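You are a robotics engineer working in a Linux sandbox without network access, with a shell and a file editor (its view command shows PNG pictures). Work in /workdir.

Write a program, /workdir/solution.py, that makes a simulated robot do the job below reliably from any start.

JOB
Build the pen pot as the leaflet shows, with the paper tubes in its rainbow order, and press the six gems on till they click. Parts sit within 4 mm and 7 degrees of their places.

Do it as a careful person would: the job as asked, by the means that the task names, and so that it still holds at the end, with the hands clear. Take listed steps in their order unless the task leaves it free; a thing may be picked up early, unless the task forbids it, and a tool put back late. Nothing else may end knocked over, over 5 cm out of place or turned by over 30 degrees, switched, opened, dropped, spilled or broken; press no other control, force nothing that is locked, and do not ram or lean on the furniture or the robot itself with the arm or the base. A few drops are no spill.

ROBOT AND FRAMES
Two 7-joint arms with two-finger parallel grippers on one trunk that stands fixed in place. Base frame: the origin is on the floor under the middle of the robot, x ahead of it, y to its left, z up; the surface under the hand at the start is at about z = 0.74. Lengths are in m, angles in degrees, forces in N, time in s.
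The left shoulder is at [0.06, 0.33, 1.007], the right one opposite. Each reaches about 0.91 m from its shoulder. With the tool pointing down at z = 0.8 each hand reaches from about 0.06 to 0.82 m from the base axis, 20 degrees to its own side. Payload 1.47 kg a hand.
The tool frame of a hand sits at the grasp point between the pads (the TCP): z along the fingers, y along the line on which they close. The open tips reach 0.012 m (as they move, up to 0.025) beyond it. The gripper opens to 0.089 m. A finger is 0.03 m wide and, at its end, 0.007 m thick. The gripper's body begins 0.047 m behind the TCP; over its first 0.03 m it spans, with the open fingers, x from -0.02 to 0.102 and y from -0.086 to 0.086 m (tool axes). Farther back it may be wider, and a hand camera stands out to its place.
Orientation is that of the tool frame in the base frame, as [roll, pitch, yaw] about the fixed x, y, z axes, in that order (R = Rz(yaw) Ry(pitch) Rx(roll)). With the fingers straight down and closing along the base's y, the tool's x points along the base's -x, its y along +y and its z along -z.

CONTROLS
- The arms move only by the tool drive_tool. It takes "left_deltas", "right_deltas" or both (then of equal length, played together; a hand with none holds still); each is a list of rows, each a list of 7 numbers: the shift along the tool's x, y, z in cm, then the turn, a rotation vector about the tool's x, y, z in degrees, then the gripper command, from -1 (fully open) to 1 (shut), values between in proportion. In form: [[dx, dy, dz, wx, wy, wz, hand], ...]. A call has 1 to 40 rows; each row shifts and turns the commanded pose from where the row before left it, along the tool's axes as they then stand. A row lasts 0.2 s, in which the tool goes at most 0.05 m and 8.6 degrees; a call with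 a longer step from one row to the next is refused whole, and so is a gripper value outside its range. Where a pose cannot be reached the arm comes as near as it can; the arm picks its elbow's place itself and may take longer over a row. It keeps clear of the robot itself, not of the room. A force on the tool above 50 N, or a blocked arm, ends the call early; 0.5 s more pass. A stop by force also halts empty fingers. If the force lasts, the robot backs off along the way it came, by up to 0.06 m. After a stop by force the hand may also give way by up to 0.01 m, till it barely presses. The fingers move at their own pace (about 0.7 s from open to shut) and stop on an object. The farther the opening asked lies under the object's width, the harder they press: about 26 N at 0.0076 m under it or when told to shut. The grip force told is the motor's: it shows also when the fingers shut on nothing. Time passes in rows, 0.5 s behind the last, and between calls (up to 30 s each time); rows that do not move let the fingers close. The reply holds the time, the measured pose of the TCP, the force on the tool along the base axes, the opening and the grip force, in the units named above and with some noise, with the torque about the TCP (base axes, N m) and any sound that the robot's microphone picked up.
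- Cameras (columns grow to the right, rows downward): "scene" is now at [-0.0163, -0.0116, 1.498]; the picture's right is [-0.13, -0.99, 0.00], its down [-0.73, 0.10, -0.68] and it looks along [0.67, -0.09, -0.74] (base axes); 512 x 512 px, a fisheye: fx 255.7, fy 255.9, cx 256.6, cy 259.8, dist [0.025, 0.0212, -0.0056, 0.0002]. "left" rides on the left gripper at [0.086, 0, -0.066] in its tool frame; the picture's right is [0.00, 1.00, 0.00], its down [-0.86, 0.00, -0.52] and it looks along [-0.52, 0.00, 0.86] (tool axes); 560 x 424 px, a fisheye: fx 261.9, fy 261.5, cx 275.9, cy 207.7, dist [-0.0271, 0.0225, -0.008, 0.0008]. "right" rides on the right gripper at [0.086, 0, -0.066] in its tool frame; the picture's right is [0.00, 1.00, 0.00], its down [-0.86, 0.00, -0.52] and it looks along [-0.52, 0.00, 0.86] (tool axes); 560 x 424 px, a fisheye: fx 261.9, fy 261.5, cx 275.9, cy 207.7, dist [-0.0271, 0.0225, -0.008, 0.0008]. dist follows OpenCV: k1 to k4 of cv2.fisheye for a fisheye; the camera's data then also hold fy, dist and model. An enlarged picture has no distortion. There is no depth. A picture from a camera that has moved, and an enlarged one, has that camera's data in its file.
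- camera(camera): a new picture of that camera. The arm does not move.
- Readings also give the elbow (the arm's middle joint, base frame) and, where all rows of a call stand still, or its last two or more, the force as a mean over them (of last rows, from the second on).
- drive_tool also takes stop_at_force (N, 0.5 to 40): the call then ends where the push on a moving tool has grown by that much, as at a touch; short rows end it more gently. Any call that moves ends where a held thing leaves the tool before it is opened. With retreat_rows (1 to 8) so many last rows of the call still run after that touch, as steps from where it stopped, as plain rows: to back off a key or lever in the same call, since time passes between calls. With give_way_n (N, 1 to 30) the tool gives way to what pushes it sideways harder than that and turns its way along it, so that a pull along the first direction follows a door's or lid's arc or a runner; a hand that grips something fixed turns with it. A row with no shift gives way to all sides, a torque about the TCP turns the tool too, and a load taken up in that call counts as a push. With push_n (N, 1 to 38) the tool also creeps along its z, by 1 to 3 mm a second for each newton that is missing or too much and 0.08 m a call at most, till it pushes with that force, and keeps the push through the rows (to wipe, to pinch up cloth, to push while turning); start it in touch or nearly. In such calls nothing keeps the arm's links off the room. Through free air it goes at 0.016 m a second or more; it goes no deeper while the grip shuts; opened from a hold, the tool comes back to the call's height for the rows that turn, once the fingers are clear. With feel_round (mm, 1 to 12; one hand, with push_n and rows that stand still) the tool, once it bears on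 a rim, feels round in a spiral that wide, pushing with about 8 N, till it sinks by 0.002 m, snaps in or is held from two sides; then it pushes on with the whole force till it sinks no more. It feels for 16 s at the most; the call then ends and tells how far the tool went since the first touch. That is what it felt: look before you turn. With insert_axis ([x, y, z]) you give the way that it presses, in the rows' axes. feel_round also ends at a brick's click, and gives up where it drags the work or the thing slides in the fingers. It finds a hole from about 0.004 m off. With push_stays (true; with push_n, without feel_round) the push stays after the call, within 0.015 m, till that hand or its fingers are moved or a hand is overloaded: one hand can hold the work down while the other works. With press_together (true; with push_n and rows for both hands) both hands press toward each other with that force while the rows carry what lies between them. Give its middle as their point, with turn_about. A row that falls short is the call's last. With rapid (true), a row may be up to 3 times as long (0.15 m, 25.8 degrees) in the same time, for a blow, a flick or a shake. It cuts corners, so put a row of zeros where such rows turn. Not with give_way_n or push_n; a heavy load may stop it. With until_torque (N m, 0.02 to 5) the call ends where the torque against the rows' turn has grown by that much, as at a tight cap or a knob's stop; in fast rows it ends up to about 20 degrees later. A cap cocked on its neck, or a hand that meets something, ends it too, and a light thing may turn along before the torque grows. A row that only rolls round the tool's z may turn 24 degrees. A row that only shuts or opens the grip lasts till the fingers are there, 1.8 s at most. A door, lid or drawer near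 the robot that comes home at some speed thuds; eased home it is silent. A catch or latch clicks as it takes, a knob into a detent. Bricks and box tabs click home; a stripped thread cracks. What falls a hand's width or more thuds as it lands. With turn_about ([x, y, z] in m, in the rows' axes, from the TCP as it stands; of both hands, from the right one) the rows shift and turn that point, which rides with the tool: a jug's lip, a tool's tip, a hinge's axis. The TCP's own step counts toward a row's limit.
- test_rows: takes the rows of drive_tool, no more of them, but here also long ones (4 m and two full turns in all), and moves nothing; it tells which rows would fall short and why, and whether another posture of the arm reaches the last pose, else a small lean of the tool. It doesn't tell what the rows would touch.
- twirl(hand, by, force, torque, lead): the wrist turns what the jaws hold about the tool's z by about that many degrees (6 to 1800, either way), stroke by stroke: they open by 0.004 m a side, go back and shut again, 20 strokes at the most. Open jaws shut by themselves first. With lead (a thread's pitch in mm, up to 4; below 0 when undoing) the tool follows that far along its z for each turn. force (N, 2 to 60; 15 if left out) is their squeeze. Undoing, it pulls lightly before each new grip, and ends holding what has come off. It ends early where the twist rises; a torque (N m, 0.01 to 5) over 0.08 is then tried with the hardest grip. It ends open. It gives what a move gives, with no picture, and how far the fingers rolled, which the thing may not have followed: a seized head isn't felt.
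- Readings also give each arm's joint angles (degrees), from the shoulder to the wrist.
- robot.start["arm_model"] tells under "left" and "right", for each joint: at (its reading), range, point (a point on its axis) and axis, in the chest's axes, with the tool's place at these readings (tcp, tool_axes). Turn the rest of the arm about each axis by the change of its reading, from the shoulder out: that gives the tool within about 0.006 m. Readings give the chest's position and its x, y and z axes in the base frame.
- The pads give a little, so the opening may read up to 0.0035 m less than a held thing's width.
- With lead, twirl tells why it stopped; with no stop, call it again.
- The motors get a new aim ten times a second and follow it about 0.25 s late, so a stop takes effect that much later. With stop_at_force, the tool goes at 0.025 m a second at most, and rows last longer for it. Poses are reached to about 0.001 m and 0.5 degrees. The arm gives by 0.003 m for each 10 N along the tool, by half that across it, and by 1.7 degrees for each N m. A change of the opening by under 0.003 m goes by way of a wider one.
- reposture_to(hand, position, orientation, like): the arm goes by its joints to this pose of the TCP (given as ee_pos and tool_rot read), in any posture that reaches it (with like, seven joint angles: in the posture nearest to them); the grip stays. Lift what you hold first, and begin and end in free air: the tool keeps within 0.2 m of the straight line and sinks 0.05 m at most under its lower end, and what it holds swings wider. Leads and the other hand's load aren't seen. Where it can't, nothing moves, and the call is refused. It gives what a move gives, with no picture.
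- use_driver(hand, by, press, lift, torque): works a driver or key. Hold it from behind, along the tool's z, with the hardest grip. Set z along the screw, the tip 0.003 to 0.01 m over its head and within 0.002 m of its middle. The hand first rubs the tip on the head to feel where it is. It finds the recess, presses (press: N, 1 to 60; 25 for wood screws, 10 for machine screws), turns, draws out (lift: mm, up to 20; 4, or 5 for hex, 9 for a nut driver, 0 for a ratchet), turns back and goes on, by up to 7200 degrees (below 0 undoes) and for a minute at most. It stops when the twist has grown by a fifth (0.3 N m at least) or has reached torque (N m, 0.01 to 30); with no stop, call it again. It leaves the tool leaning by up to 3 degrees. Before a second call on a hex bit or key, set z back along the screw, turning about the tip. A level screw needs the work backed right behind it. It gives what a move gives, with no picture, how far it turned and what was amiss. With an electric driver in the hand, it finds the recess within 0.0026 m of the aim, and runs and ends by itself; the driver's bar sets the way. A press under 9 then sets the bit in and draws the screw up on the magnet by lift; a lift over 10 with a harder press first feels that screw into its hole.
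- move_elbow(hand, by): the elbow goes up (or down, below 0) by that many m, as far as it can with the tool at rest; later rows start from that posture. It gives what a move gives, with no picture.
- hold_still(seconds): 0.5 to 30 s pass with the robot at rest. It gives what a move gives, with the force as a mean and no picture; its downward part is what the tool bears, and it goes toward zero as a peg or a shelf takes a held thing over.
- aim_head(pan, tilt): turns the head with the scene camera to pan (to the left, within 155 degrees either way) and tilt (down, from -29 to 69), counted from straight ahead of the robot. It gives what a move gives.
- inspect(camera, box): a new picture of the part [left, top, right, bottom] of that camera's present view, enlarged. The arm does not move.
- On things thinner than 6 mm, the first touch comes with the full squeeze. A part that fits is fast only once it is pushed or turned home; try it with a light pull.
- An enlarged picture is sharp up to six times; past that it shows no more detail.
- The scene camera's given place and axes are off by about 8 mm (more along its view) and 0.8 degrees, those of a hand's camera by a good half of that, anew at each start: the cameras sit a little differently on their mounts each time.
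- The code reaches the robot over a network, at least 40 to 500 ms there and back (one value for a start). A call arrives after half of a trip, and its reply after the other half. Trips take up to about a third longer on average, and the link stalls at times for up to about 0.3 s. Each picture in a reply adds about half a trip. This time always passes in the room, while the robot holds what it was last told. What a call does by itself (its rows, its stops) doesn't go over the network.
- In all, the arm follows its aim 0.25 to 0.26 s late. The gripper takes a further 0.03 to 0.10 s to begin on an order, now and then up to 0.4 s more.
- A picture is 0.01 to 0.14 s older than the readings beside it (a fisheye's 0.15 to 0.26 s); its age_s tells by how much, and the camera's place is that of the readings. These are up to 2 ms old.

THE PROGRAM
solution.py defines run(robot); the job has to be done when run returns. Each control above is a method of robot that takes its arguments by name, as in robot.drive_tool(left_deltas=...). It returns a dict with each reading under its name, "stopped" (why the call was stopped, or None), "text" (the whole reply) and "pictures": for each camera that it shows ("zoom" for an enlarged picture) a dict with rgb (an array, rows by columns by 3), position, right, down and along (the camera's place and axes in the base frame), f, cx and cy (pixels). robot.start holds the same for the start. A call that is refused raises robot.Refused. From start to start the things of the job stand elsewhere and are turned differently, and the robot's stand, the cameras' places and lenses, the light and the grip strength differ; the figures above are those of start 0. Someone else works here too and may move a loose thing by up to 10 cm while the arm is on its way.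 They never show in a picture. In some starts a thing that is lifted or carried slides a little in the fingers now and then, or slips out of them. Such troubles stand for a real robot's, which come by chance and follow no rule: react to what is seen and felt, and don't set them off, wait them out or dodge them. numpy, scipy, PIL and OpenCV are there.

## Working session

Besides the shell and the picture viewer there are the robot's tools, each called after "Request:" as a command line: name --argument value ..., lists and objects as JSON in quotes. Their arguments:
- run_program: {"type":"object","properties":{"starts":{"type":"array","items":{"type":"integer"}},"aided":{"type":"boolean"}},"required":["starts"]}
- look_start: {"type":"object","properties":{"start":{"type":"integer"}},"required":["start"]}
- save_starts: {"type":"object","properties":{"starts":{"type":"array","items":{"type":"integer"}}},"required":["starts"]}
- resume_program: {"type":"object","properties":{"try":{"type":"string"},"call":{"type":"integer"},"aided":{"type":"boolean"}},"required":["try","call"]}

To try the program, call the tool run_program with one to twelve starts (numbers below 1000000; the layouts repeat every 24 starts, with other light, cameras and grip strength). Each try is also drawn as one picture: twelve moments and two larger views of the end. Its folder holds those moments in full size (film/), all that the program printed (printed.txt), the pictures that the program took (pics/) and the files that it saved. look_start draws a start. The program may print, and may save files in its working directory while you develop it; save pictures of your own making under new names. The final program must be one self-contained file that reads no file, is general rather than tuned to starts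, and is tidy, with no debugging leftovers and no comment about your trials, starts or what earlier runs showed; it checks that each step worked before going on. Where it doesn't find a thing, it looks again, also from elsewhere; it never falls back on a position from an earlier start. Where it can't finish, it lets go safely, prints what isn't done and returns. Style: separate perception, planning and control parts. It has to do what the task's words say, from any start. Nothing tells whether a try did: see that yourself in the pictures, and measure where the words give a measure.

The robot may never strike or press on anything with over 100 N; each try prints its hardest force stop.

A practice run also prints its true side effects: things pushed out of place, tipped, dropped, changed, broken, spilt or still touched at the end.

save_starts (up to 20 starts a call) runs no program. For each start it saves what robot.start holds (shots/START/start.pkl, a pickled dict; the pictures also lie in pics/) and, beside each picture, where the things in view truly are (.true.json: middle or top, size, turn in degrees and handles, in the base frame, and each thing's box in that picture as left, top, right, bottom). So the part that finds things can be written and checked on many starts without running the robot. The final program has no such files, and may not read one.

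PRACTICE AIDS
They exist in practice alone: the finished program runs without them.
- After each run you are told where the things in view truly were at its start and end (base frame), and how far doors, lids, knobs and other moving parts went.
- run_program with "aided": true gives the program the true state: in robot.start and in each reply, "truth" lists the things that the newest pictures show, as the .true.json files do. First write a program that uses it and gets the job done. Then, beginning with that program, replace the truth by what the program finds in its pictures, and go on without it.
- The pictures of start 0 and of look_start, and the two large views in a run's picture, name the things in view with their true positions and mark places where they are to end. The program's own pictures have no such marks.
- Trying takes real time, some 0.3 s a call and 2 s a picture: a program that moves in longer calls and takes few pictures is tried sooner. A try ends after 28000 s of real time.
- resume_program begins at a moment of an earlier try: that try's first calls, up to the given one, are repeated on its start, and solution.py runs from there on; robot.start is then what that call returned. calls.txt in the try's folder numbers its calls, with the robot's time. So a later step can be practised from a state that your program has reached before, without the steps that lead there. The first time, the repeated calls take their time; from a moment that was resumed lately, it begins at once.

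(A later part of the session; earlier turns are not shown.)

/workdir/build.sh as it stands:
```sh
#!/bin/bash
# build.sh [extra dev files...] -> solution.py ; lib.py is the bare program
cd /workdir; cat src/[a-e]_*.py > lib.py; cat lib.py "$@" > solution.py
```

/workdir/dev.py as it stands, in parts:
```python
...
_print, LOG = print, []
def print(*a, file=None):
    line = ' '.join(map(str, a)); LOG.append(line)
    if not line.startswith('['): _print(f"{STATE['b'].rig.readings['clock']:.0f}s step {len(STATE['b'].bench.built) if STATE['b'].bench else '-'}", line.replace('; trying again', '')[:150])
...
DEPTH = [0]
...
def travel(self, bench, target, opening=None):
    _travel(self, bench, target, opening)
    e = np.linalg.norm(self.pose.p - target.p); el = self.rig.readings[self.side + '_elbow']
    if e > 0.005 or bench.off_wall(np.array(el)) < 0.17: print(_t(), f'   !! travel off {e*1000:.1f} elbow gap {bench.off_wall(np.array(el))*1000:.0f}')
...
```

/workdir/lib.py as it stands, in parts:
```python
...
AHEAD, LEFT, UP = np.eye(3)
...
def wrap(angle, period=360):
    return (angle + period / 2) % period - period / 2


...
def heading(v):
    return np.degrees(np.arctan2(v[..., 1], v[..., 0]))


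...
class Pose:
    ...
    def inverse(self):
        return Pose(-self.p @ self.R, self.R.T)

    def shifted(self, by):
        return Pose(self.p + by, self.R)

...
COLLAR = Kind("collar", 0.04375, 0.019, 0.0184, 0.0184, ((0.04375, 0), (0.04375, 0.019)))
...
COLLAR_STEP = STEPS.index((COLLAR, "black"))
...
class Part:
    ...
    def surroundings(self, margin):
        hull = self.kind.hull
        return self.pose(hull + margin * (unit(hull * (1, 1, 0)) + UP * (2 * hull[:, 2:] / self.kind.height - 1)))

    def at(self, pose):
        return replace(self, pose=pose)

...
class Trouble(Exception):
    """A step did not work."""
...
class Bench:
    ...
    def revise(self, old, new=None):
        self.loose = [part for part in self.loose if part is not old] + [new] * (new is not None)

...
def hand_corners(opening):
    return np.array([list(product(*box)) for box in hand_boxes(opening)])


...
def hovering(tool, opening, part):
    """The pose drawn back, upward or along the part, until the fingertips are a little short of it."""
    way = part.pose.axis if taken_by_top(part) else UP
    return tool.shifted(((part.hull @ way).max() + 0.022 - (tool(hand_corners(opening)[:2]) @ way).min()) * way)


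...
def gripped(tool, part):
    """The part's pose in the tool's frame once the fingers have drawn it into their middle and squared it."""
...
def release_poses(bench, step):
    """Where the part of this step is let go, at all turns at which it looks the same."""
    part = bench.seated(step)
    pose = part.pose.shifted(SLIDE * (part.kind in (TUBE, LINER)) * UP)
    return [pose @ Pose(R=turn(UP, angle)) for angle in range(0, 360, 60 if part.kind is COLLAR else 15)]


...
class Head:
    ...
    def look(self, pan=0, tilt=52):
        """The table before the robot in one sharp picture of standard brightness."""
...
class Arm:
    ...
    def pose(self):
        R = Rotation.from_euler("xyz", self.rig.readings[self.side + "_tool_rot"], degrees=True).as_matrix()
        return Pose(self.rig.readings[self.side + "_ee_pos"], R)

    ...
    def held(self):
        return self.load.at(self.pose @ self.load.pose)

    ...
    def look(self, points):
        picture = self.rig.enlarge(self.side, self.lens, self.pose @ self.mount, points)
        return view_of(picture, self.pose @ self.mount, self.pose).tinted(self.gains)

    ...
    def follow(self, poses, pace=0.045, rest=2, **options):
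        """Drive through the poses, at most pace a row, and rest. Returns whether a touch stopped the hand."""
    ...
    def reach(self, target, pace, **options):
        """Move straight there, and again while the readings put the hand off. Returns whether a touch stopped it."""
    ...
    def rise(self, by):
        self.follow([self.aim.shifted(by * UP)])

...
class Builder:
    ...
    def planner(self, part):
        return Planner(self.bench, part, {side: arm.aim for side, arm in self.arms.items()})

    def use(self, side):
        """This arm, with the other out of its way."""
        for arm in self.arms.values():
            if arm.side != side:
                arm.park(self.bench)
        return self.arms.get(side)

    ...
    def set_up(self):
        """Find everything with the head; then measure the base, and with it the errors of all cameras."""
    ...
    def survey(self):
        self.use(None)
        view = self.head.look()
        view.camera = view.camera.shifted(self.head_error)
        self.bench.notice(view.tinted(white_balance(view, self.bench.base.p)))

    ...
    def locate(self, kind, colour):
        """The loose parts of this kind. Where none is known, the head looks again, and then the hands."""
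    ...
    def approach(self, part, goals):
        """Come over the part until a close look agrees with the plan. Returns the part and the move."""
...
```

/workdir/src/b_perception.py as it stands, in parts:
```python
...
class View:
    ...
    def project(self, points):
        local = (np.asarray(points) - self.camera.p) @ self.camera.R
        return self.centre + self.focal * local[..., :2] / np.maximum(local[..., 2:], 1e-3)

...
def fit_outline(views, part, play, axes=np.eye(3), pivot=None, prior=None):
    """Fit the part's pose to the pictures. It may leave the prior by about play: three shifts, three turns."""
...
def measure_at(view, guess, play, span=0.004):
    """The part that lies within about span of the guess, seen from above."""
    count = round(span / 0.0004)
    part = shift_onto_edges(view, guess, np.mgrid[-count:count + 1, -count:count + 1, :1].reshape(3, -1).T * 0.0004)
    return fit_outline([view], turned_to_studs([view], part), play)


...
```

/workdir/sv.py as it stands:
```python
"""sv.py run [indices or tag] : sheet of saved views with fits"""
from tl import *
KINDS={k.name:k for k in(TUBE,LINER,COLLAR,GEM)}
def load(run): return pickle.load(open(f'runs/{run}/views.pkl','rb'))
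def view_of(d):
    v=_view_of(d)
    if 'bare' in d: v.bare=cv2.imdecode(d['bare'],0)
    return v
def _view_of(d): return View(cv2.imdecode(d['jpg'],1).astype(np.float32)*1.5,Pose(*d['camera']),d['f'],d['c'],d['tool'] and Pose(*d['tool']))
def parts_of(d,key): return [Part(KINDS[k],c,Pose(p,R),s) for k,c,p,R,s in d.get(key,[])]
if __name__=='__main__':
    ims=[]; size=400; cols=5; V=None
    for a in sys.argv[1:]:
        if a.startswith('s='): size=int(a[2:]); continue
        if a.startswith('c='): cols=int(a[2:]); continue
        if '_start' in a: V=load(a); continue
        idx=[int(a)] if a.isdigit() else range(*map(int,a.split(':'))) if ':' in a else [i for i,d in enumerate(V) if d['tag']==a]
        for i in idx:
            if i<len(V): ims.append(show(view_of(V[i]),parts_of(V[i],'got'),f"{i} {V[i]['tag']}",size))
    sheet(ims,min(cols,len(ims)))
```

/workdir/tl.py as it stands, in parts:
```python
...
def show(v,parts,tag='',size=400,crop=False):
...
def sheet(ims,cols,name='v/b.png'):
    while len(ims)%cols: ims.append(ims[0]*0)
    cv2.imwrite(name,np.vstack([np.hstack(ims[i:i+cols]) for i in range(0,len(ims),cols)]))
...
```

```bash
cd /workdir && grep -n heard runs/029_start49/log.txt | cut -c1-120; python sv.py 029_start49 65:69 94 129 130 131 133 151 s=300 c=5
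```

```text
174:[ 731.5 #376]    >> ['heard: snap', 'stopped in row 12 (right hand): the force on the tool changed by as much as']
185:[ 766.5 #391]    >> ['heard: snap', 'stopped in row 15 (right hand): the force on the tool changed by as much as']
196:[ 801.5 #406]    >> ['heard: snap', 'stopped in row 14 (right hand): the force on the tool changed by as much as']
207:[ 841.0 #422]    >> ['heard: snap', 'stopped in row 14 (right hand): the force on the tool changed by as much as']
218:[ 875.8 #437]    >> ['heard: snap', 'stopped in row 12 (right hand): the force on the tool changed by as much as']
287:[1086.4 #558]    >> ['heard: snap', 'stopped in row 13 (left hand): the force on the tool changed by as much as ']
```

View /workdir/v/b.png

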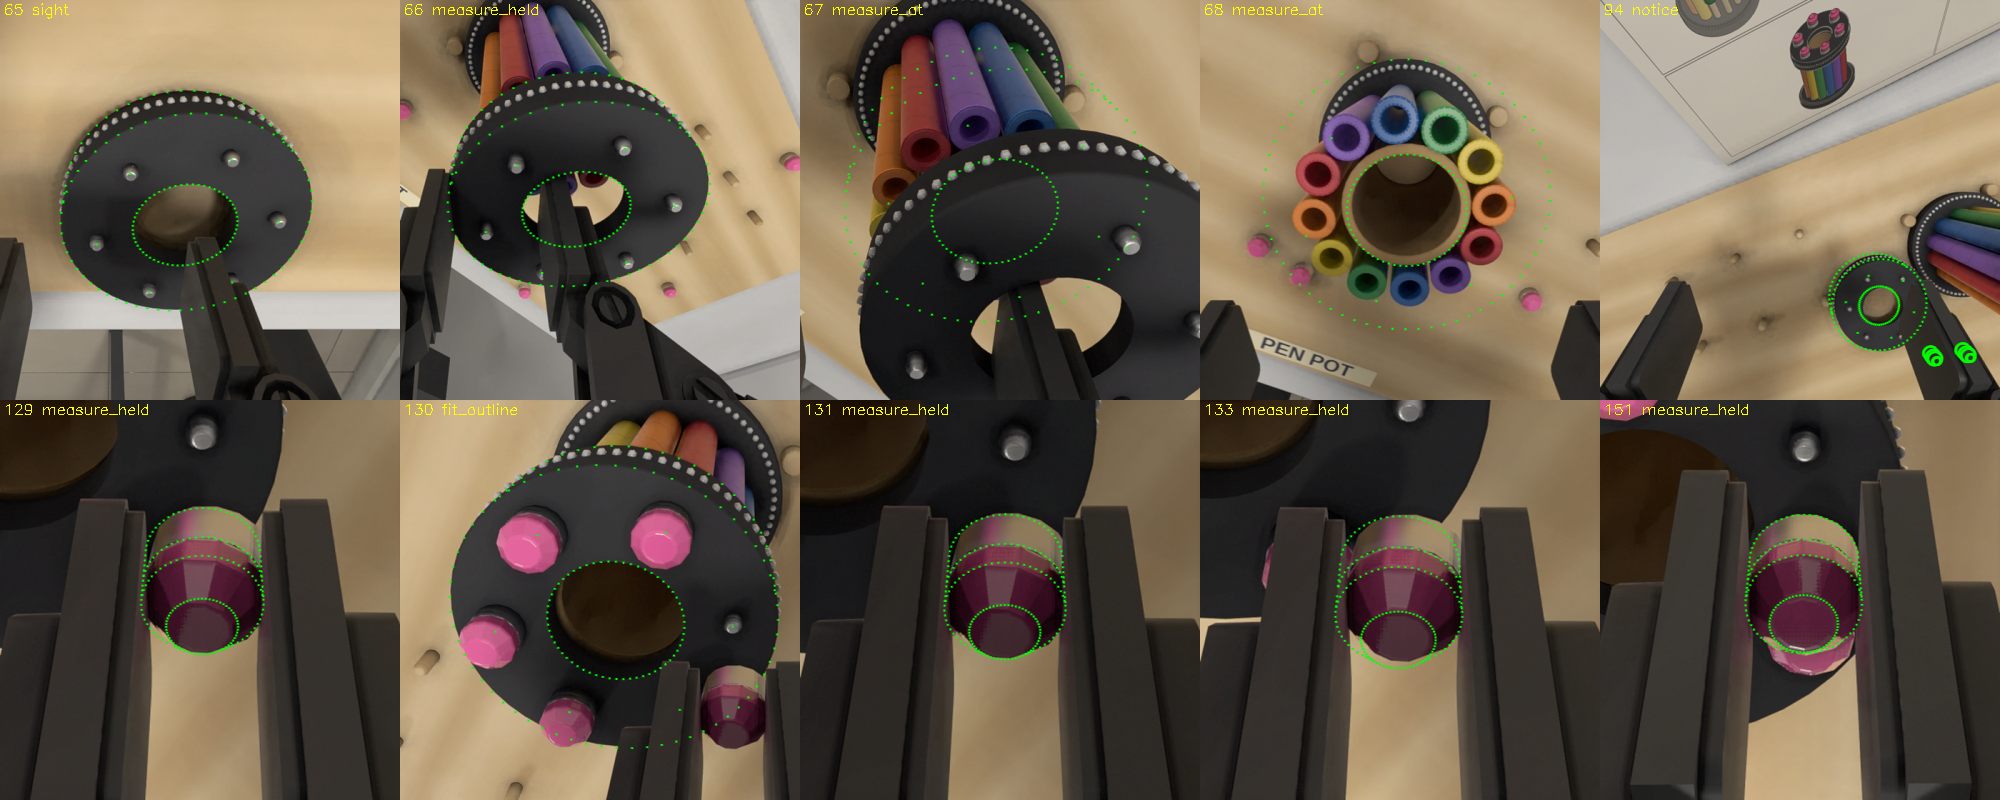

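```bash
cd /workdir && sed -n 243,258p runs/029_start49/calls.txt | tr '\n' ';'; python - <<'EOF'
from sv import *
import glob
ims=[]
for r in ['029_start49','029_start50','029_start48']:
    V=load(r); i=[k for k,d in enumerate(V) if d['tag']=='measure_at' and d['like'][0][0]=='collar'][0]
    for k in (i-1,i): ims.append(show(view_of(V[k]),[],f'{r} {k}',450))
sheet(ims[0::2]+ims[1::2],3)
EOF
for r in runs/02[289]_start*; do grep -E 'took|guarded|STEP 1[34]' $r/log.txt | awk '/STEP 13/{f=1} /STEP 14/{f=0} f&&!/STEP/' | tail -2 | sed 's/  */ /g; s/guarded from \[[^]]*\]//; s/^\[[^]]*\]//' | tr '\n' ' '; echo ${r#runs/}; done
```

```text
243 484.0 s inspect;244 486.9 s drive_tool;245 488.3 s drive_tool;246 490.4 s drive_tool;247 491.8 s drive_tool;248 493.2 s drive_tool;249 493.6 s inspect;250 495.0 s drive_tool;251 496.2 s drive_tool;252 499.7 s reposture_to;253 503.8 s drive_tool;254 504.1 s inspect;255 504.6 s inspect;256 506.1 s drive_tool;257 507.3 s drive_tool;258 508.6 s move_elbow; took left twist -21 lean 18 open 0.0334 direct   to [ 0.3 -0.4 1.5] F [0.6, -0.6, 2.7] twist -24 022_start0
 took left twist 1 lean -0 open 0.032 direct   to [0.3 0.1 0.5] F [1.0, -0.3, 0.2] twist -20 022_start11
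 took right twist -16 lean 0 open 0.0324 direct   to [0.8 0.3 1. ] F [-0.9, -0.9, 2.9] twist 33 022_start2
 took left twist -72 lean 12 open 0.0322 direct   to [-0.1 0.4 1.4] F [-0.1, -0.8, 3.1] twist -17 022_start4
 took left twist -22 lean 6 open 0.0321 direct   to [0.7 0.2 1. ] F [-0.8, -0.2, 2.1] twist 52 028_start1
 took left twist -27 lean 6 open 0.0315 direct   to [ 0.4 -0.1 1.1] F [0.1, -0.1, 1.4] twist -6 028_start7
 took left twist 12 lean 0 open 0.0322 direct   to [-0.2 -0. 1.7] F [0.1, 0.9, 2.7] twist -9 028_start8
 took left twist 77 lean -8 open 0.0328 direct   to [-0.1 0.8 1.1] F [-0.2, 0.6, 1.7] twist 83 028_start9
 took left twist -6 lean 18 open 0.0332 direct   to [0.3 0.1 1.2] F [-0.1, -0.4, 1.9] twist -9 029_start48
 took right twist -21 lean 12 open 0.033 direct   to [0.5 0.9 1.2] F [-0.7, -0.7, 1.8] twist 69 029_start49
 took right twist -16 lean 6 open 0.0326 direct   to [ 1.6 -1.2 1.2] F [0.2, 0.1, 2.3] twist 32 029_start50
 took left twist -3 lean 6 open 0.032 direct   to [-0.1 -1.6 1.4] F [-0.5, -0.2, 1.6] twist 16 029_start51
029_start52
 took left twist -8 lean 6 open 0.0322 direct   to [0.3 0.3 1.1] F [0.0, 0.8, 1.4] twist 18 029_start53
 took left twist 28 lean 11 open 0.0336 direct   to [-0.2 0. 1.3] F [0.1, 0.3, 1.9] twist -3 029_start54
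 took left twist -25 lean -0 open 0.0316 direct   to [0.5 0.5 1.5] F [0.1, -0.3, 1.6] twist -5 029_start55
 took left twist 12 lean -0 open 0.0319 direct   to [-0. -1. 1.4] F [-0.3, -0.3, 3.4] twist -10 029_start56
 took left twist -34 lean 12 open 0.0327 direct   to [ 0.9 -0.5 1.3] F [0.0, 0.3, 2.1] twist -65 029_start57
 took left twist -5 lean -0 open 0.0323 direct   to [-2.1 -0.2 1.5] F [0.0, 0.4, -0.1] twist 13 029_start58
 took left twist 25 lean 0 open 0.0326 direct   to [-0. -0.6 1. ] F [0.1, 0.1, 1.4] twist 7 029_start59
```

View /workdir/v/b.png

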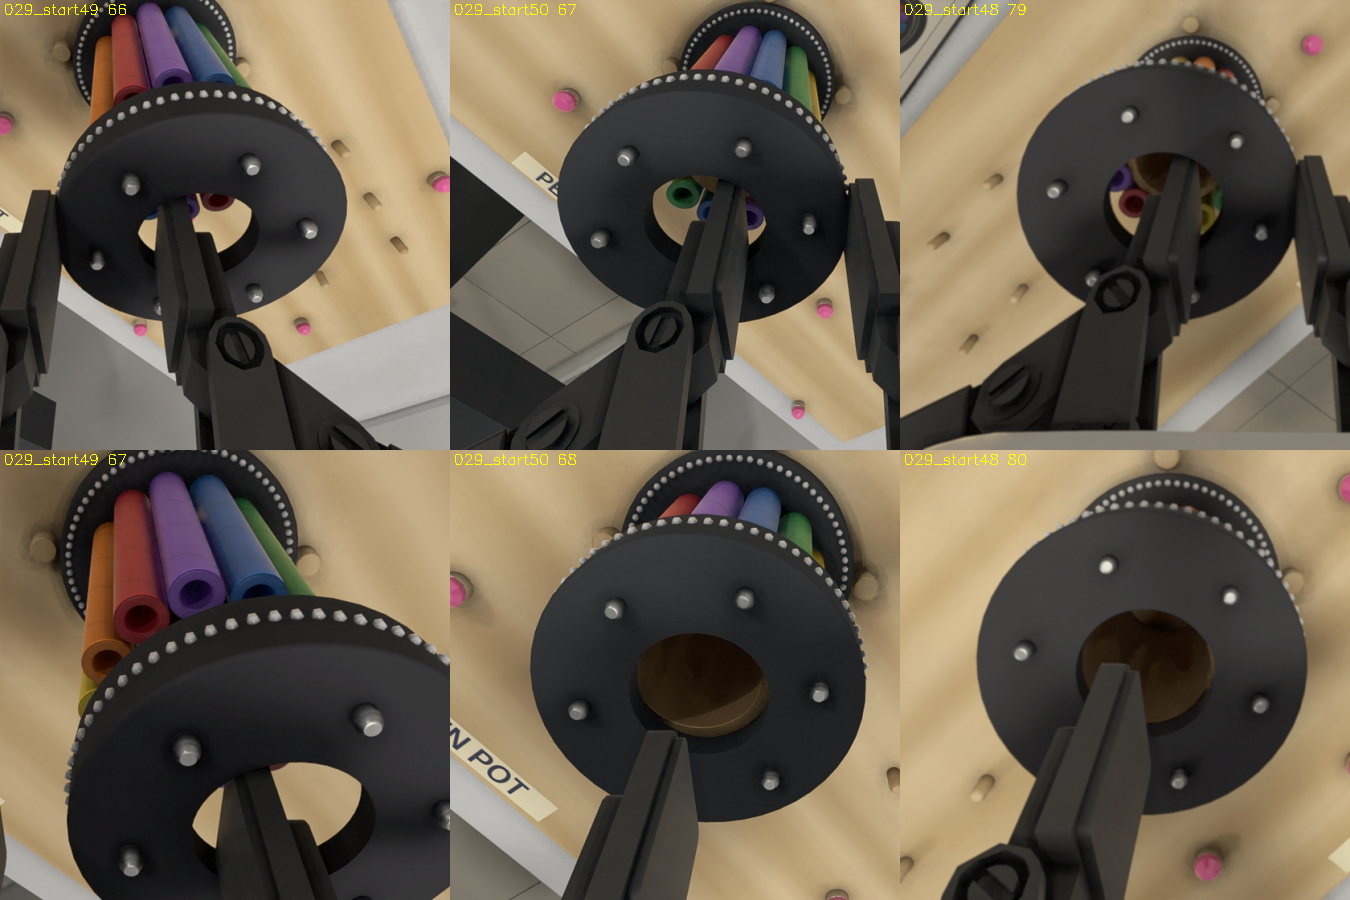

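```bash
cd /workdir && python - <<'EOF'
import glob,re,numpy as np
ok=[];bad=[]
for r in sorted(glob.glob('runs/02[2-9]_start*/log.txt')):
    L=open(r).read().split('\n'); step=0
    for i,l in enumerate(L):
        m=re.search(r'STEP (\d+)',l)
        if m: step=int(m[1])
        m=re.search(r'guarded from \[([^]]*)\] to \[([^]]*)\] F \[([^]]*)\]',l)
        if m and step>=14:
            a=np.array(m[1].split(),float); b=np.array(m[2].split(),float)
            if 12<a[2]<19:
                row=re.search(r'row (\d+)',L[i-1]); 
                (ok if 'snap' in L[i-1] else bad).append((r[5:-8],round(b[2]-9,1),row and int(row[1]),round(a[2]-9,1)))
z=np.array([o[1] for o in ok]); print(len(ok),np.percentile(z,[0,5,25,50,75,95,100]), np.bincount([o[2] or 0 for o in ok]))
print(bad)
EOF
```

```text
141 [-1.  -0.8 -0.4 -0.1  0.2  0.8  4.2] [ 0  0  0  0  0  0  0  0  1  0  1  8 21 34 45 18 12  1]
[('023_start7', np.float64(-8.3), None, np.float64(5.2)), ('023_start7', np.float64(-7.8), None, np.float64(6.0)), ('023_start7', np.float64(-9.3), None, np.float64(3.6)), ('023_start7', np.float64(-7.3), None, np.float64(6.2)), ('023_start7', np.float64(-9.4), None, np.float64(3.4)), ('023_start7', np.float64(-8.5), None, np.float64(6.5)), ('023_start7', np.float64(-9.7), None, np.float64(3.8)), ('023_start7', np.float64(-8.5), None, np.float64(5.9)), ('023_start7', np.float64(-8.3), None, np.float64(5.9)), ('023_start7', np.float64(-8.2), None, np.float64(6.6)), ('023_start7', np.float64(-8.4), None, np.float64(5.6)), ('028_start7', np.float64(6.3), 8, np.float64(6.3)), ('029_start49', np.float64(1.6), 12, np.float64(6.5)), ('029_start49', np.float64(7.9), 8, np.float64(7.7)), ('029_start49', np.float64(0.9), 12, np.float64(5.7)), ('029_start49', np.float64(8.2), 8, np.float64(8.0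)), ('029_start49', np.float64(0.8), 12, np.float64(5.9)), ('029_start49', np.float64(8.6), 9, np.float64(8.3)), ('029_start49', np.float64(0.9), 13, np.float64(6.1)), ('029_start49', np.float64(7.7), 8, np.float64(7.9)), ('029_start50', np.float64(3.3), 10, np.float64(5.9))]
```

```bash
cd /workdir && cat > c1.py <<'EOF'
from sv import *
V=load('029_start49'); a,b=view_of(V[66]),view_of(V[67]); held=parts_of(V[66],'got')[0]
grip=a.tool.inverse()@held.pose; print('grip',grip.p*1000,grip.tilt)
best=None
for dy in np.arange(-.012,.0121,.002):
  for dz in (-.003,0,.003):
    c=held.at(b.tool@grip.shifted((0,dy,dz))); f=fit_outline([b],c,[.003]*3+[4,4,10])
    if best is None or f.score>best.score: best=f
g=b.tool.inverse()@best.pose; print('after',g.p*1000,g.tilt,best.score)
ims=[]
for v,p in ((a,held),(b,best)):
    im=show(v,[p],'',600); k=600/max(v.rgb.shape[:2])
    for op,col in ((.032,(0,0,255)),(.046,(255,255,0))):
        for box in v.tool(hand_corners(op)[:2]):
            cv2.polylines(im,[cv2.convexHull((v.project(box)*k).astype(np.int32))],True,col,1)
    ims.append(im)
sheet(ims,2)
EOF
python c1.py; grep -E 'DROPPED|STEP 1[34]|at collar|trying' runs/023_start7/log.txt runs/023_start8/log.txt runs/025_start31/log.txt | grep -v -E 'gem|tube|liner' | sed 's/runs.//; s/.log.txt//; s/  */ /g; s/top.*tilt/tilt/' | cut -c1-140 | head -40
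```

```text
grip [ 0.2 27.2 36.7] 179.30685664132744
after [ 0.  34.7 34.8] 179.72465417619102 0.742843508720398
023_start7:the right arm did not get through: it fell short; trying again
023_start7:[1189.4 #581] STEP 13 collar foot[453.9 275.7 747.8] tilt 0.0 yaw 0.0 sc 0.99
023_start7:the collar slipped out of the fingers; trying again
023_start7:[1219.3 #603] STEP 13 collar foot[494.8 112.2 747.8] tilt 0.0 yaw 0.0 sc 0.99
023_start7:the collar is not where it was seen; trying again
023_start7:[1257.6 #628] STEP 13 collar foot[482.5 179.5 747.8] tilt 0.0 yaw 0.0 sc 0.99
023_start7:the collar is not in its place; trying again
023_start7:the collar is not in its place; trying again
023_start7:the collar is not in its place; trying again
023_start7:the collar is not in its place; trying again
023_start7:the collar is not in its place; trying again
023_start8:[ 745.8 #368] STEP 13 collar foot[387.6 -10.2 747.7] tilt 0.0 yaw 0.0 sc 0.95
023_start8:[ 765.7 #376] DROPPED collar in row 8/11 near [ -0.2 -0.6 129. ]
023_start8:the collar slipped out of the fingers; trying again
023_start8:no collar is to be found; trying again
023_start8:no collar is to be found; trying again
023_start8:no collar is to be found; trying again
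023_start8:no collar is to be found; trying again
023_start8:no collar is to be found; trying again
023_start8:no collar is to be found; trying again
023_start8:no collar is to be found; trying again
023_start8:no collar is to be found; trying again
023_start8:no collar is to be found; trying again
023_start8:no collar is to be found; trying again
023_start8:no collar is to be found; trying again
025_start31:[ 611.0 #352] STEP 13 collar foot[458.2 274.3 748.1] tilt 0.0 yaw 0.0 sc 1.00
025_start31:[ 627.7 #360] DROPPED collar in row 9/15 near [ -9.4 36.4 129.1]
025_start31:the collar slipped out of the fingers; trying again
025_start31:[ 642.6 #374] STEP 13 collar foot[471.7 227.2 748.1] tilt 0.0 yaw 0.0 sc 1.00
```

View /workdir/v/b.png

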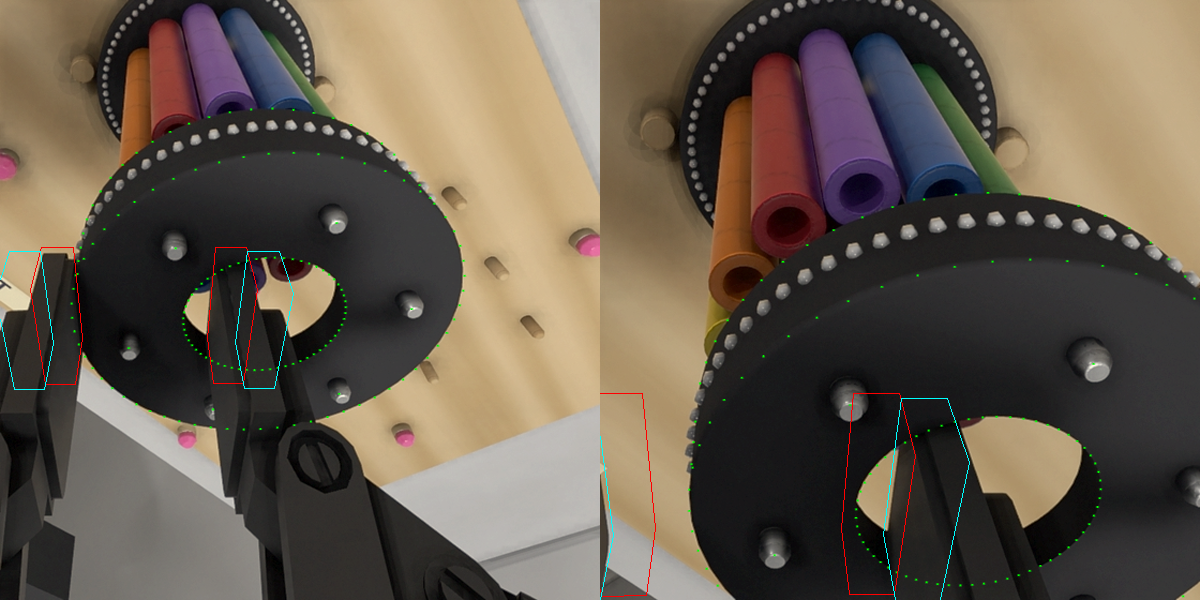

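```bash
cd /workdir && cat > probe_w.py <<'EOF'

# ---- probe: does the collar stay wedged on the finger? ----
RNG = np.random.default_rng()
def hanging(b, arm, grip, rest):
    c = Part(COLLAR, 'black', arm.pose @ grip)
    view = arm.look(np.vstack([c.surroundings(.01), rest.surroundings(.01)]))
    DEPTH[0] += 1
    on = max((fit_outline([view], c.at(arm.pose @ grip.shifted((0, dy * np.sign(grip.p[1]), -.001))), [.002] * 3 + [3, 3, 5]) for dy in (.004, .007)), key=lambda p: p.score)
    off = measure_at(view, rest, [.01, .01, .001, 1, 1, 5], .008)
    DEPTH[0] -= 1
    return on.score, off
def _run(robot):
    b = Builder(robot); b.set_up(); B = b.bench
    for trial in range(16):
        try:
            part = b.locate(COLLAR, 'black')[0]
            goals = release_poses(B, COLLAR_STEP)
            part, move = b.approach(part, goals); arm = b.arms[move.side]
            picks = [m for m in b.planner(part).picks if m.side == move.side]; picks = [m for m in picks if m.cost < picks[0].cost + 1.5]
            move = picks[RNG.integers(len(picks))]
            arm.travel(B, hovering(move.pick, move.opening, part), move.opening)
            if arm.reach(move.pick, 0.005, stop_at_force=6): raise Trouble('met')
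            light = trial % 4 == 3
            arm.grip(0.029 if light else 0); op = b.rig.readings[arm.side + '_opening']; ff = b.rig.readings[arm.side + '_finger_force']
            grip = gripped(arm.pose, part); low = arm.pose
            arm.rise(0.02); arm.follow([arm.aim], rest=8)
            arm.follow([low.shifted(-.001 * UP)], .005, stop_at_force=8)
            rest = part.at(low @ grip)
            yaw = wrap(heading(part.pose.R[:, 0]) - heading(low.R[:, 1] * np.sign(grip.p[1])), 60)
            msg = f'T{trial} {arm.side[0]} lean {np.degrees(np.arcsin(low.R[2,0])):.0f} yaw {yaw:.0f} open {op*1000:.1f} grip {ff}'
            arm.grip(0.046); arm.rise(0.03)
            on, off = hanging(b, arm, grip, rest)
            msg += f' | on {on:.2f} off {off.score:.2f} drag {(off.pose.p - rest.pose.p) @ low.R[:, 1] * np.sign(grip.p[1]) * 1000:.1f}'
            for push in (0.004, 0.008, 0.012):
                if on < off.score: break
                arm.follow([low.shifted(.002 * UP)], .01)
                t = arm.follow([low.shifted(-push * UP)], .002, stop_at_force=25)
                msg += f' | push {push*1000:.0f} stop {t} dz {(arm.pose.p[2] - low.p[2]) * 1000:.1f} F {b.rig.readings[arm.side + "_wrist_force"][2]}'
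                arm.follow([low.shifted(.03 * UP)])
                on, off = hanging(b, arm, grip, rest)
                msg += f' on {on:.2f} off {off.score:.2f}'
            LOG.append('PROBE ' + msg)
            if on > off.score: arm.follow([low.shifted(.002 * UP)], .01); arm.follow([arm.aim], rest=30); arm.rise(.03)
            B.revise(part, off)
        except Trouble as t:
            LOG.append(f'PROBE trouble {t}'); b.survey()
    b.use(None)
EOF
./build.sh dev.py probe_w.py; python -c "import solution"
```

```text
(no output)
```

Request:
run_program --starts '[49,52,55,58]'

```text
start 49: the program ran to its end; ended at 558 s after 272 calls; force stops 0; side effects: none; picture: runs/030_start49/film.png
truly, at the start (base frame, m): paper tube middle [0.64, 0.15, 0.795], turned -90.0 degrees; paper tube middle [0.64, -0.195, 0.795], turned -90.0 degrees; paper tube middle [0.71, 0.085, 0.795], turned -90.0 degrees; paper tube middle [0.71, -0.26, 0.795], turned -90.0 degrees; paper tube middle [0.71, 0.215, 0.795], turned -90.0 degrees; paper tube middle [0.64, -0.325, 0.795], turned -90.0 degrees; paper tube middle [0.71, -0.195, 0.795], turned -90.0 degrees; paper tube middle [0.71, 0.15, 0.795], turned -90.0 degrees; paper tube middle [0.64, -0.26, 0.795], turned -90.0 degrees; paper tube middle [0.64, 0.085, 0.795], turned -90.0 degrees; paper tube middle [0.71, -0.325, 0.795], turned -90.0 degrees; paper tube middle [0.64, 0.215, 0.795], turned -90.0 degrees; card liner middle [0.658, 0.299, 0.795], turned 9.0 degrees; stud collar middle [0.51, 0.224, 0.76], turned -80.0 degrees; press-on gem middle [0.547, 0.005, 0.754], turned -35.0 degrees; press-on gem middle [0.538, -0.027, 0.754], turned -94.0 degrees
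truly, at the end (base frame, m): paper tube middle [0.64, 0.15, 0.795], turned -90.0 degrees; paper tube middle [0.64, -0.195, 0.795], turned -90.0 degrees; paper tube middle [0.71, 0.085, 0.795], turned -90.0 degrees; paper tube middle [0.71, -0.26, 0.795], turned -90.0 degrees; paper tube middle [0.71, 0.215, 0.795], turned -90.0 degrees; paper tube middle [0.64, -0.325, 0.795], turned -90.0 degrees; paper tube middle [0.71, -0.195, 0.795], turned -90.0 degrees; paper tube middle [0.71, 0.15, 0.795], turned -90.0 degrees; paper tube middle [0.64, -0.26, 0.795], turned -90.0 degrees; paper tube middle [0.64, 0.085, 0.795], turned -90.0 degrees; paper tube middle [0.71, -0.325, 0.795], turned -90.0 degrees; paper tube middle [0.64, 0.215, 0.795], turned -90.0 degrees; card liner middle [0.658, 0.299, 0.795], turned 9.0 degrees; stud collar middle [0.522, 0.219, 0.76], turned -64.0 degrees; press-on gem middle [0.547, 0.005, 0.754], turned -35.0 degrees; press-on gem middle [0.538, -0.027, 0.754], turned -94.0 degrees

start 52: the program ran to its end; ended at 456 s after 253 calls; force stops 0; side effects: none; picture: runs/030_start52/film.png
truly, at the start (base frame, m): paper tube middle [0.69, 0.2, 0.795], turned -90.0 degrees; paper tube middle [0.69, -0.145, 0.795], turned -90.0 degrees; paper tube middle [0.76, 0.135, 0.795], turned -90.0 degrees; paper tube middle [0.76, -0.21, 0.795], turned -90.0 degrees; paper tube middle [0.76, 0.265, 0.795], turned -90.0 degrees; paper tube middle [0.69, -0.275, 0.795], turned -90.0 degrees; paper tube middle [0.76, -0.145, 0.795], turned -90.0 degrees; paper tube middle [0.76, 0.2, 0.795], turned -90.0 degrees; paper tube middle [0.69, -0.21, 0.795], turned -90.0 degrees; paper tube middle [0.69, 0.135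, 0.795], turned -90.0 degrees; paper tube middle [0.76, -0.275, 0.795], turned -90.0 degrees; paper tube middle [0.69, 0.265, 0.795], turned -90.0 degrees; card liner middle [0.513, -0.094, 0.795], turned 124.0 degrees; stud collar middle [0.536, 0.309, 0.76], turned 121.0 degrees; press-on gem middle [0.678, -0.176, 0.754], turned -19.0 degrees; press-on gem middle [0.713, 0.076, 0.754], turned -27.0 degrees
truly, at the end (base frame, m): paper tube middle [0.69, 0.2, 0.795], turned -90.0 degrees; paper tube middle [0.69, -0.145, 0.795], turned -90.0 degrees; paper tube middle [0.76, 0.135, 0.795], turned -90.0 degrees; paper tube middle [0.76, -0.21, 0.795], turned -90.0 degrees; paper tube middle [0.76, 0.265, 0.795], turned -90.0 degrees; paper tube middle [0.69, -0.275, 0.795], turned -90.0 degrees; paper tube middle [0.76, -0.145, 0.795], turned -90.0 degrees; paper tube middle [0.76, 0.2, 0.795], turned -90.0 degrees; paper tube middle [0.69, -0.21, 0.795], turned -90.0 degrees; paper tube middle [0.69, 0.135, 0.795], turned -90.0 degrees; paper tube middle [0.76, -0.275, 0.795], turned -90.0 degrees; paper tube middle [0.69, 0.265, 0.795], turned -90.0 degrees; card liner middle [0.513, -0.094, 0.795], turned 124.0 degrees; stud collar middle [0.538, 0.311, 0.76], turned 121.0 degrees; press-on gem middle [0.678, -0.176, 0.754], turned -19.0 degrees; press-on gem middle [0.713, 0.076, 0.754], turned -27.0 degrees

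start 55: the program ran to its end; ended at 455 s after 265 calls; force stops 0; side effects: none; picture: runs/030_start55/film.png
truly, at the start (base frame, m): paper tube middle [0.54, 0.15, 0.795], turned -90.0 degrees; paper tube middle [0.54, -0.195, 0.795], turned -90.0 degrees; paper tube middle [0.61, 0.085, 0.795], turned -90.0 degrees; paper tube middle [0.61, -0.26, 0.795], turned -90.0 degrees; paper tube middle [0.61, 0.215, 0.795], turned -90.0 degrees; paper tube middle [0.54, -0.325, 0.795], turned -90.0 degrees; paper tube middle [0.61, -0.195, 0.795], turned -90.0 degrees; paper tube middle [0.61, 0.15, 0.795], turned -90.0 degrees; paper tube middle [0.54, -0.26, 0.795], turned -90.0 degrees; paper tube middle [0.54, 0.085, 0.795], turned -90.0 degrees; paper tube middle [0.61, -0.325, 0.795], turned -90.0 degrees; paper tube middle [0.54, 0.215, 0.795], turned -90.0 degrees; card liner middle [0.444, 0.142, 0.795], turned 66.0 degrees; stud collar middle [0.456, 0.271, 0.76], turned -19.0 degrees; press-on gem middle [0.328, -0.124, 0.746], turned 115.0 degrees; press-on gem middle [0.527, -0.144, 0.754], turned -84.0 degrees
truly, at the end (base frame, m): paper tube middle [0.54, 0.15, 0.795], turned -90.0 degrees; paper tube middle [0.54, -0.195, 0.795], turned -90.0 degrees; paper tube middle [0.61, 0.085, 0.795], turned -90.0 degrees; paper tube middle [0.61, -0.26, 0.795], turned -90.0 degrees; paper tube middle [0.61, 0.215, 0.795], turned -90.0 degrees; paper tube middle [0.54, -0.325, 0.795], turned -90.0 degrees; paper tube middle [0.61, -0.195, 0.795], turned -90.0 degrees; paper tube middle [0.61, 0.15, 0.795], turned -90.0 degrees; paper tube middle [0.54, -0.26, 0.795], turned -90.0 degrees; paper tube middle [0.54, 0.085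, 0.795], turned -90.0 degrees; paper tube middle [0.61, -0.325, 0.795], turned -90.0 degrees; paper tube middle [0.54, 0.215, 0.795], turned -90.0 degrees; card liner middle [0.444, 0.142, 0.795], turned 66.0 degrees; stud collar middle [0.444, 0.268, 0.76], turned -21.0 degrees; press-on gem middle [0.328, -0.124, 0.746], turned 115.0 degrees; press-on gem middle [0.527, -0.144, 0.754], turned -84.0 degrees

start 58: the program ran to its end; ended at 471 s after 258 calls; force stops 0; side effects: none; picture: runs/030_start58/film.png
truly, at the start (base frame, m): paper tube middle [0.54, 0.1, 0.795], turned -90.0 degrees; paper tube middle [0.54, -0.245, 0.795], turned -90.0 degrees; paper tube middle [0.61, 0.035, 0.795], turned -90.0 degrees; paper tube middle [0.61, -0.31, 0.795], turned -90.0 degrees; paper tube middle [0.61, 0.165, 0.795], turned -90.0 degrees; paper tube middle [0.54, -0.375, 0.795], turned -90.0 degrees; paper tube middle [0.61, -0.245, 0.795], turned -90.0 degrees; paper tube middle [0.61, 0.1, 0.795], turned -90.0 degrees; paper tube middle [0.54, -0.31, 0.795], turned -90.0 degrees; paper tube middle [0.54, 0.035, 0.795], turned -90.0 degrees; paper tube middle [0.61, -0.375, 0.795], turned -90.0 degrees; paper tube middle [0.54, 0.165, 0.795], turned -90.0 degrees; card liner middle [0.42, -0.025, 0.795], turned -40.0 degrees; stud collar middle [0.474, 0.103, 0.76], turned -94.0 degrees; press-on gem middle [0.702, -0.395, 0.746], turned -86.0 degrees; press-on gem middle [0.437, -0.278, 0.754], turned 71.0 degrees
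truly, at the end (base frame, m): paper tube middle [0.54, 0.1, 0.795], turned -90.0 degrees; paper tube middle [0.54, -0.245, 0.795], turned -90.0 degrees; paper tube middle [0.61, 0.035, 0.795], turned -90.0 degrees; paper tube middle [0.61, -0.31, 0.795], turned -90.0 degrees; paper tube middle [0.61, 0.165, 0.795], turned -90.0 degrees; paper tube middle [0.54, -0.375, 0.795], turned -90.0 degrees; paper tube middle [0.61, -0.245, 0.795], turned -90.0 degrees; paper tube middle [0.61, 0.1, 0.795], turned -90.0 degrees; paper tube middle [0.54, -0.31, 0.795], turned -90.0 degrees; paper tube middle [0.54, 0.035, 0.795], turned -90.0 degrees; paper tube middle [0.61, -0.375, 0.795], turned -90.0 degrees; paper tube middle [0.54, 0.165, 0.795], turned -90.0 degrees; card liner middle [0.42, -0.025, 0.795], turned -40.0 degrees; stud collar middle [0.485, 0.107, 0.76], turned -90.0 degrees; press-on gem middle [0.702, -0.395, 0.746], turned -86.0 degrees; press-on gem middle [0.437, -0.278, 0.754], turned 71.0 degrees
```

```bash
cd /workdir; for r in runs/030_*; do echo $r; grep PROBE $r/log.txt | cut -c7-190; done
```

```text
runs/030_start49
T0 r lean 18 yaw 25 open 33.1 grip 27.9 | on 0.18 off 0.77 drag 2.5
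T1 r lean 18 yaw 27 open 33.1 grip 28.0 | on 0.11 off 0.80 drag 1.7
T2 r lean 24 yaw -16 open 29.5 grip 27.5 | on 0.18 off 0.71 drag 2.0
T3 r lean 18 yaw -28 open 33.3 grip 13.6 | on 0.15 off 0.75 drag 0.6
T4 r lean 18 yaw -14 open 32.9 grip 27.0 | on 0.78 off 0.21 drag 5.0 | push 4 stop False dz -1.9 F 3.1 on 0.79 off 0.20 | push 8 stop False dz -8.6 F -0.2 on 0.19 off 0.79
T5 r lean 12 yaw 16 open 31.6 grip 27.7 | on 0.72 off 0.17 drag 4.6 | push 4 stop False dz -1.3 F 2.7 on 0.69 off 0.21 | push 8 stop False dz -8.5 F -0.9 on 0.19 off 0.76
T6 r lean 18 yaw 19 open 32.7 grip 27.4 | on 0.16 off 0.75 drag 1.9
T7 r lean 12 yaw -23 open 32.7 grip 10.8 | on 0.11 off 0.75 drag 2.7
T8 r lean 24 yaw -26 open 31.5 grip 27.7 | on 0.24 off 0.74 drag 4.1
T9 r lean 24 yaw -2 open 31.1 grip 28.2 | on 0.25 off 0.68 drag 2.5
T10 r lean 24 yaw -8 open 30.9 grip 27.9 | on 0.18 off 0.79 drag 2.5
T11 r lean 18 yaw -10 open 33.2 grip 13.4 | on 0.82 off 0.19 drag 6.6 | push 4 stop False dz -2.0 F 3.6 on 0.81 off 0.16 | push 8 stop False dz -7.6 F 1.8 on 0.18 off 0.81
T12 r lean 12 yaw -11 open 32.5 grip 27.8 | on 0.16 off 0.82 drag 2.7
T13 r lean 12 yaw 22 open 32.7 grip 26.9 | on 0.14 off 0.74 drag 3.1
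T14 r lean 18 yaw -6 open 32.6 grip 28.3 | on 0.13 off 0.80 drag 2.2
T15 r lean 12 yaw 12 open 32.1 grip 10.7 | on 0.14 off 0.80 drag 2.2
runs/030_start52
T0 l lean -12 yaw -29 open 32.9 grip 28.0 | on 0.12 off 0.86 drag 0.4
T1 l lean 6 yaw 15 open 31.3 grip 28.0 | on 0.13 off 0.86 drag 0.4
T2 l lean -6 yaw 1 open 33.0 grip 27.8 | on 0.13 off 0.82 drag 1.6
T3 l lean -12 yaw -15 open 31.9 grip 8.6 | on 0.16 off 0.79 drag 0.0
T4 l lean -12 yaw 15 open 31.7 grip 27.9 | on 0.16 off 0.81 drag -0.9
T5 l lean -0 yaw -29 open 32.7 grip 27.8 | on 0.13 off 0.74 drag 0.9
T6 l lean 12 yaw 17 open 32.2 grip 27.7 | on 0.13 off 0.71 drag -1.1
T7 l lean -0 yaw -13 open 31.6 grip 6.7 | on 0.15 off 0.75 drag -0.5
T8 l lean -6 yaw 18 open 31.5 grip 27.8 | on 0.14 off 0.86 drag 0.9
T9 l lean -0 yaw 2 open 32.3 grip 27.9 | on 0.16 off 0.81 drag 0.8
T10 l lean -6 yaw -27 open 32.3 grip 27.4 | on 0.11 off 0.79 drag 0.6
T11 l lean 6 yaw 17 open 31.3 grip 8.4 | on 0.18 off 0.80 drag -0.4
T12 l lean -12 yaw -13 open 32.1 grip 27.3 | on 0.13 off 0.86 drag 1.1
T13 l lean 18 yaw -13 open 32.9 grip 28.1 | on 0.14 off 0.80 drag 0.7
T14 l lean -12 yaw -28 open 32.8 grip 27.7 | on 0.12 off 0.86 drag 0.6
T15 l lean -6 yaw 1 open 32.8 grip 10.1 | on 0.16 off 0.89 drag 1.2
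runs/030_start55
T0 l lean -12 yaw 11 open 32.3 grip 27.7 | on 0.15 off 0.87 drag 1.8
T1 l lean -6 yaw -3 open 32.7 grip 27.9 | on 0.13 off 0.86 drag 0.6
T2 l lean -12 yaw 12 open 32.3 grip 27.1 | on 0.13 off 0.85 drag 1.9
T3 l lean -6 yaw -0 open 32.8 grip 10.5 | on 0.10 off 0.86 drag 1.2
T4 l lean -12 yaw -29 open 32.6 grip 28.7 | on 0.16 off 0.86 drag 0.0
T5 l lean -6 yaw -30 open 33.0 grip 28.1 | on 0.11 off 0.86 drag 0.2
T6 l lean -6 yaw -14 open 31.2 grip 27.6 | on 0.77 off 0.18 drag -6.6 | push 4 stop False dz -4.9 F -0.2 on 0.11 off 0.90
T7 l lean 12 yaw -14 open 32.8 grip 10.3 | on 0.11 off 0.83 drag 2.0
T8 l lean 18 yaw -17 open 34.1 grip 27.8 | on 0.20 off 0.80 drag 2.1
T9 l lean 0 yaw 27 open 32.5 grip 27.8 | on 0.12 off 0.88 drag 0.6
T10 l lean 18 yaw -18 open 34.3 grip 27.6 | on 0.13 off 0.76 drag 2.3
T11 l lean -0 yaw -6 open 32.4 grip 8.7 | on 0.09 off 0.88 drag 1.4
T12 l lean 12 yaw -21 open 32.3 grip 27.6 | on 0.17 off 0.83 drag 2.0
T13 l lean 12 yaw -23 open 32.8 grip 28.0 | on 0.16 off 0.83 drag 4.3
T14 l lean 0 yaw -12 open 31.2 grip 28.1 | on 0.09 off 0.88 drag -0.3
T15 l lean -6 yaw 21 open 32.2 grip 8.5 | on 0.15 off 0.92 drag 2.7
runs/030_start58
T0 r lean 12 yaw 11 open 32.2 grip 28.1 | on 0.14 off 0.82 drag 0.3
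T1 r lean 0 yaw -19 open 31.4 grip 28.2 | on 0.16 off 0.77 drag 0.5
T2 r lean 12 yaw 25 open 32.8 grip 27.1 | on 0.19 off 0.80 drag 1.1
T3 r lean 12 yaw -3 open 33.1 grip 11.0 | on 0.16 off 0.82 drag 2.1
T4 r lean -0 yaw -18 open 31.3 grip 27.5 | on 0.15 off 0.75 drag 0.4
T5 r lean -0 yaw 13 open 31.4 grip 27.7 | on 0.13 off 0.82 drag 0.7
T6 r lean 12 yaw -18 open 32.0 grip 27.4 | on 0.15 off 0.79 drag -0.4
T7 r lean 12 yaw 27 open 33.2 grip 11.0 | on 0.15 off 0.83 drag -0.5
T8 r lean 0 yaw -17 open 31.3 grip 26.9 | on 0.17 off 0.78 drag 0.2
T9 r lean 6 yaw 28 open 32.7 grip 27.4 | on 0.12 off 0.74 drag 1.8
T10 r lean 18 yaw 29 open 34.2 grip 27.6 | on 0.15 off 0.75 drag 1.5
T11 r lean 18 yaw 30 open 33.6 grip 11.9 | on 0.16 off 0.82 drag 1.7
T12 r lean 0 yaw -15 open 31.4 grip 28.2 | on 0.13 off 0.81 drag 0.7
T13 r lean 6 yaw -29 open 32.7 grip 27.5 | on 0.14 off 0.78 drag 0.8
T14 r lean 0 yaw -15 open 30.8 grip 28.2 | on 0.12 off 0.79 drag 0.7
T15 r lean -0 yaw -15 open 31.2 grip 4.9 | on 0.13 off 0.75 drag 1.5
```

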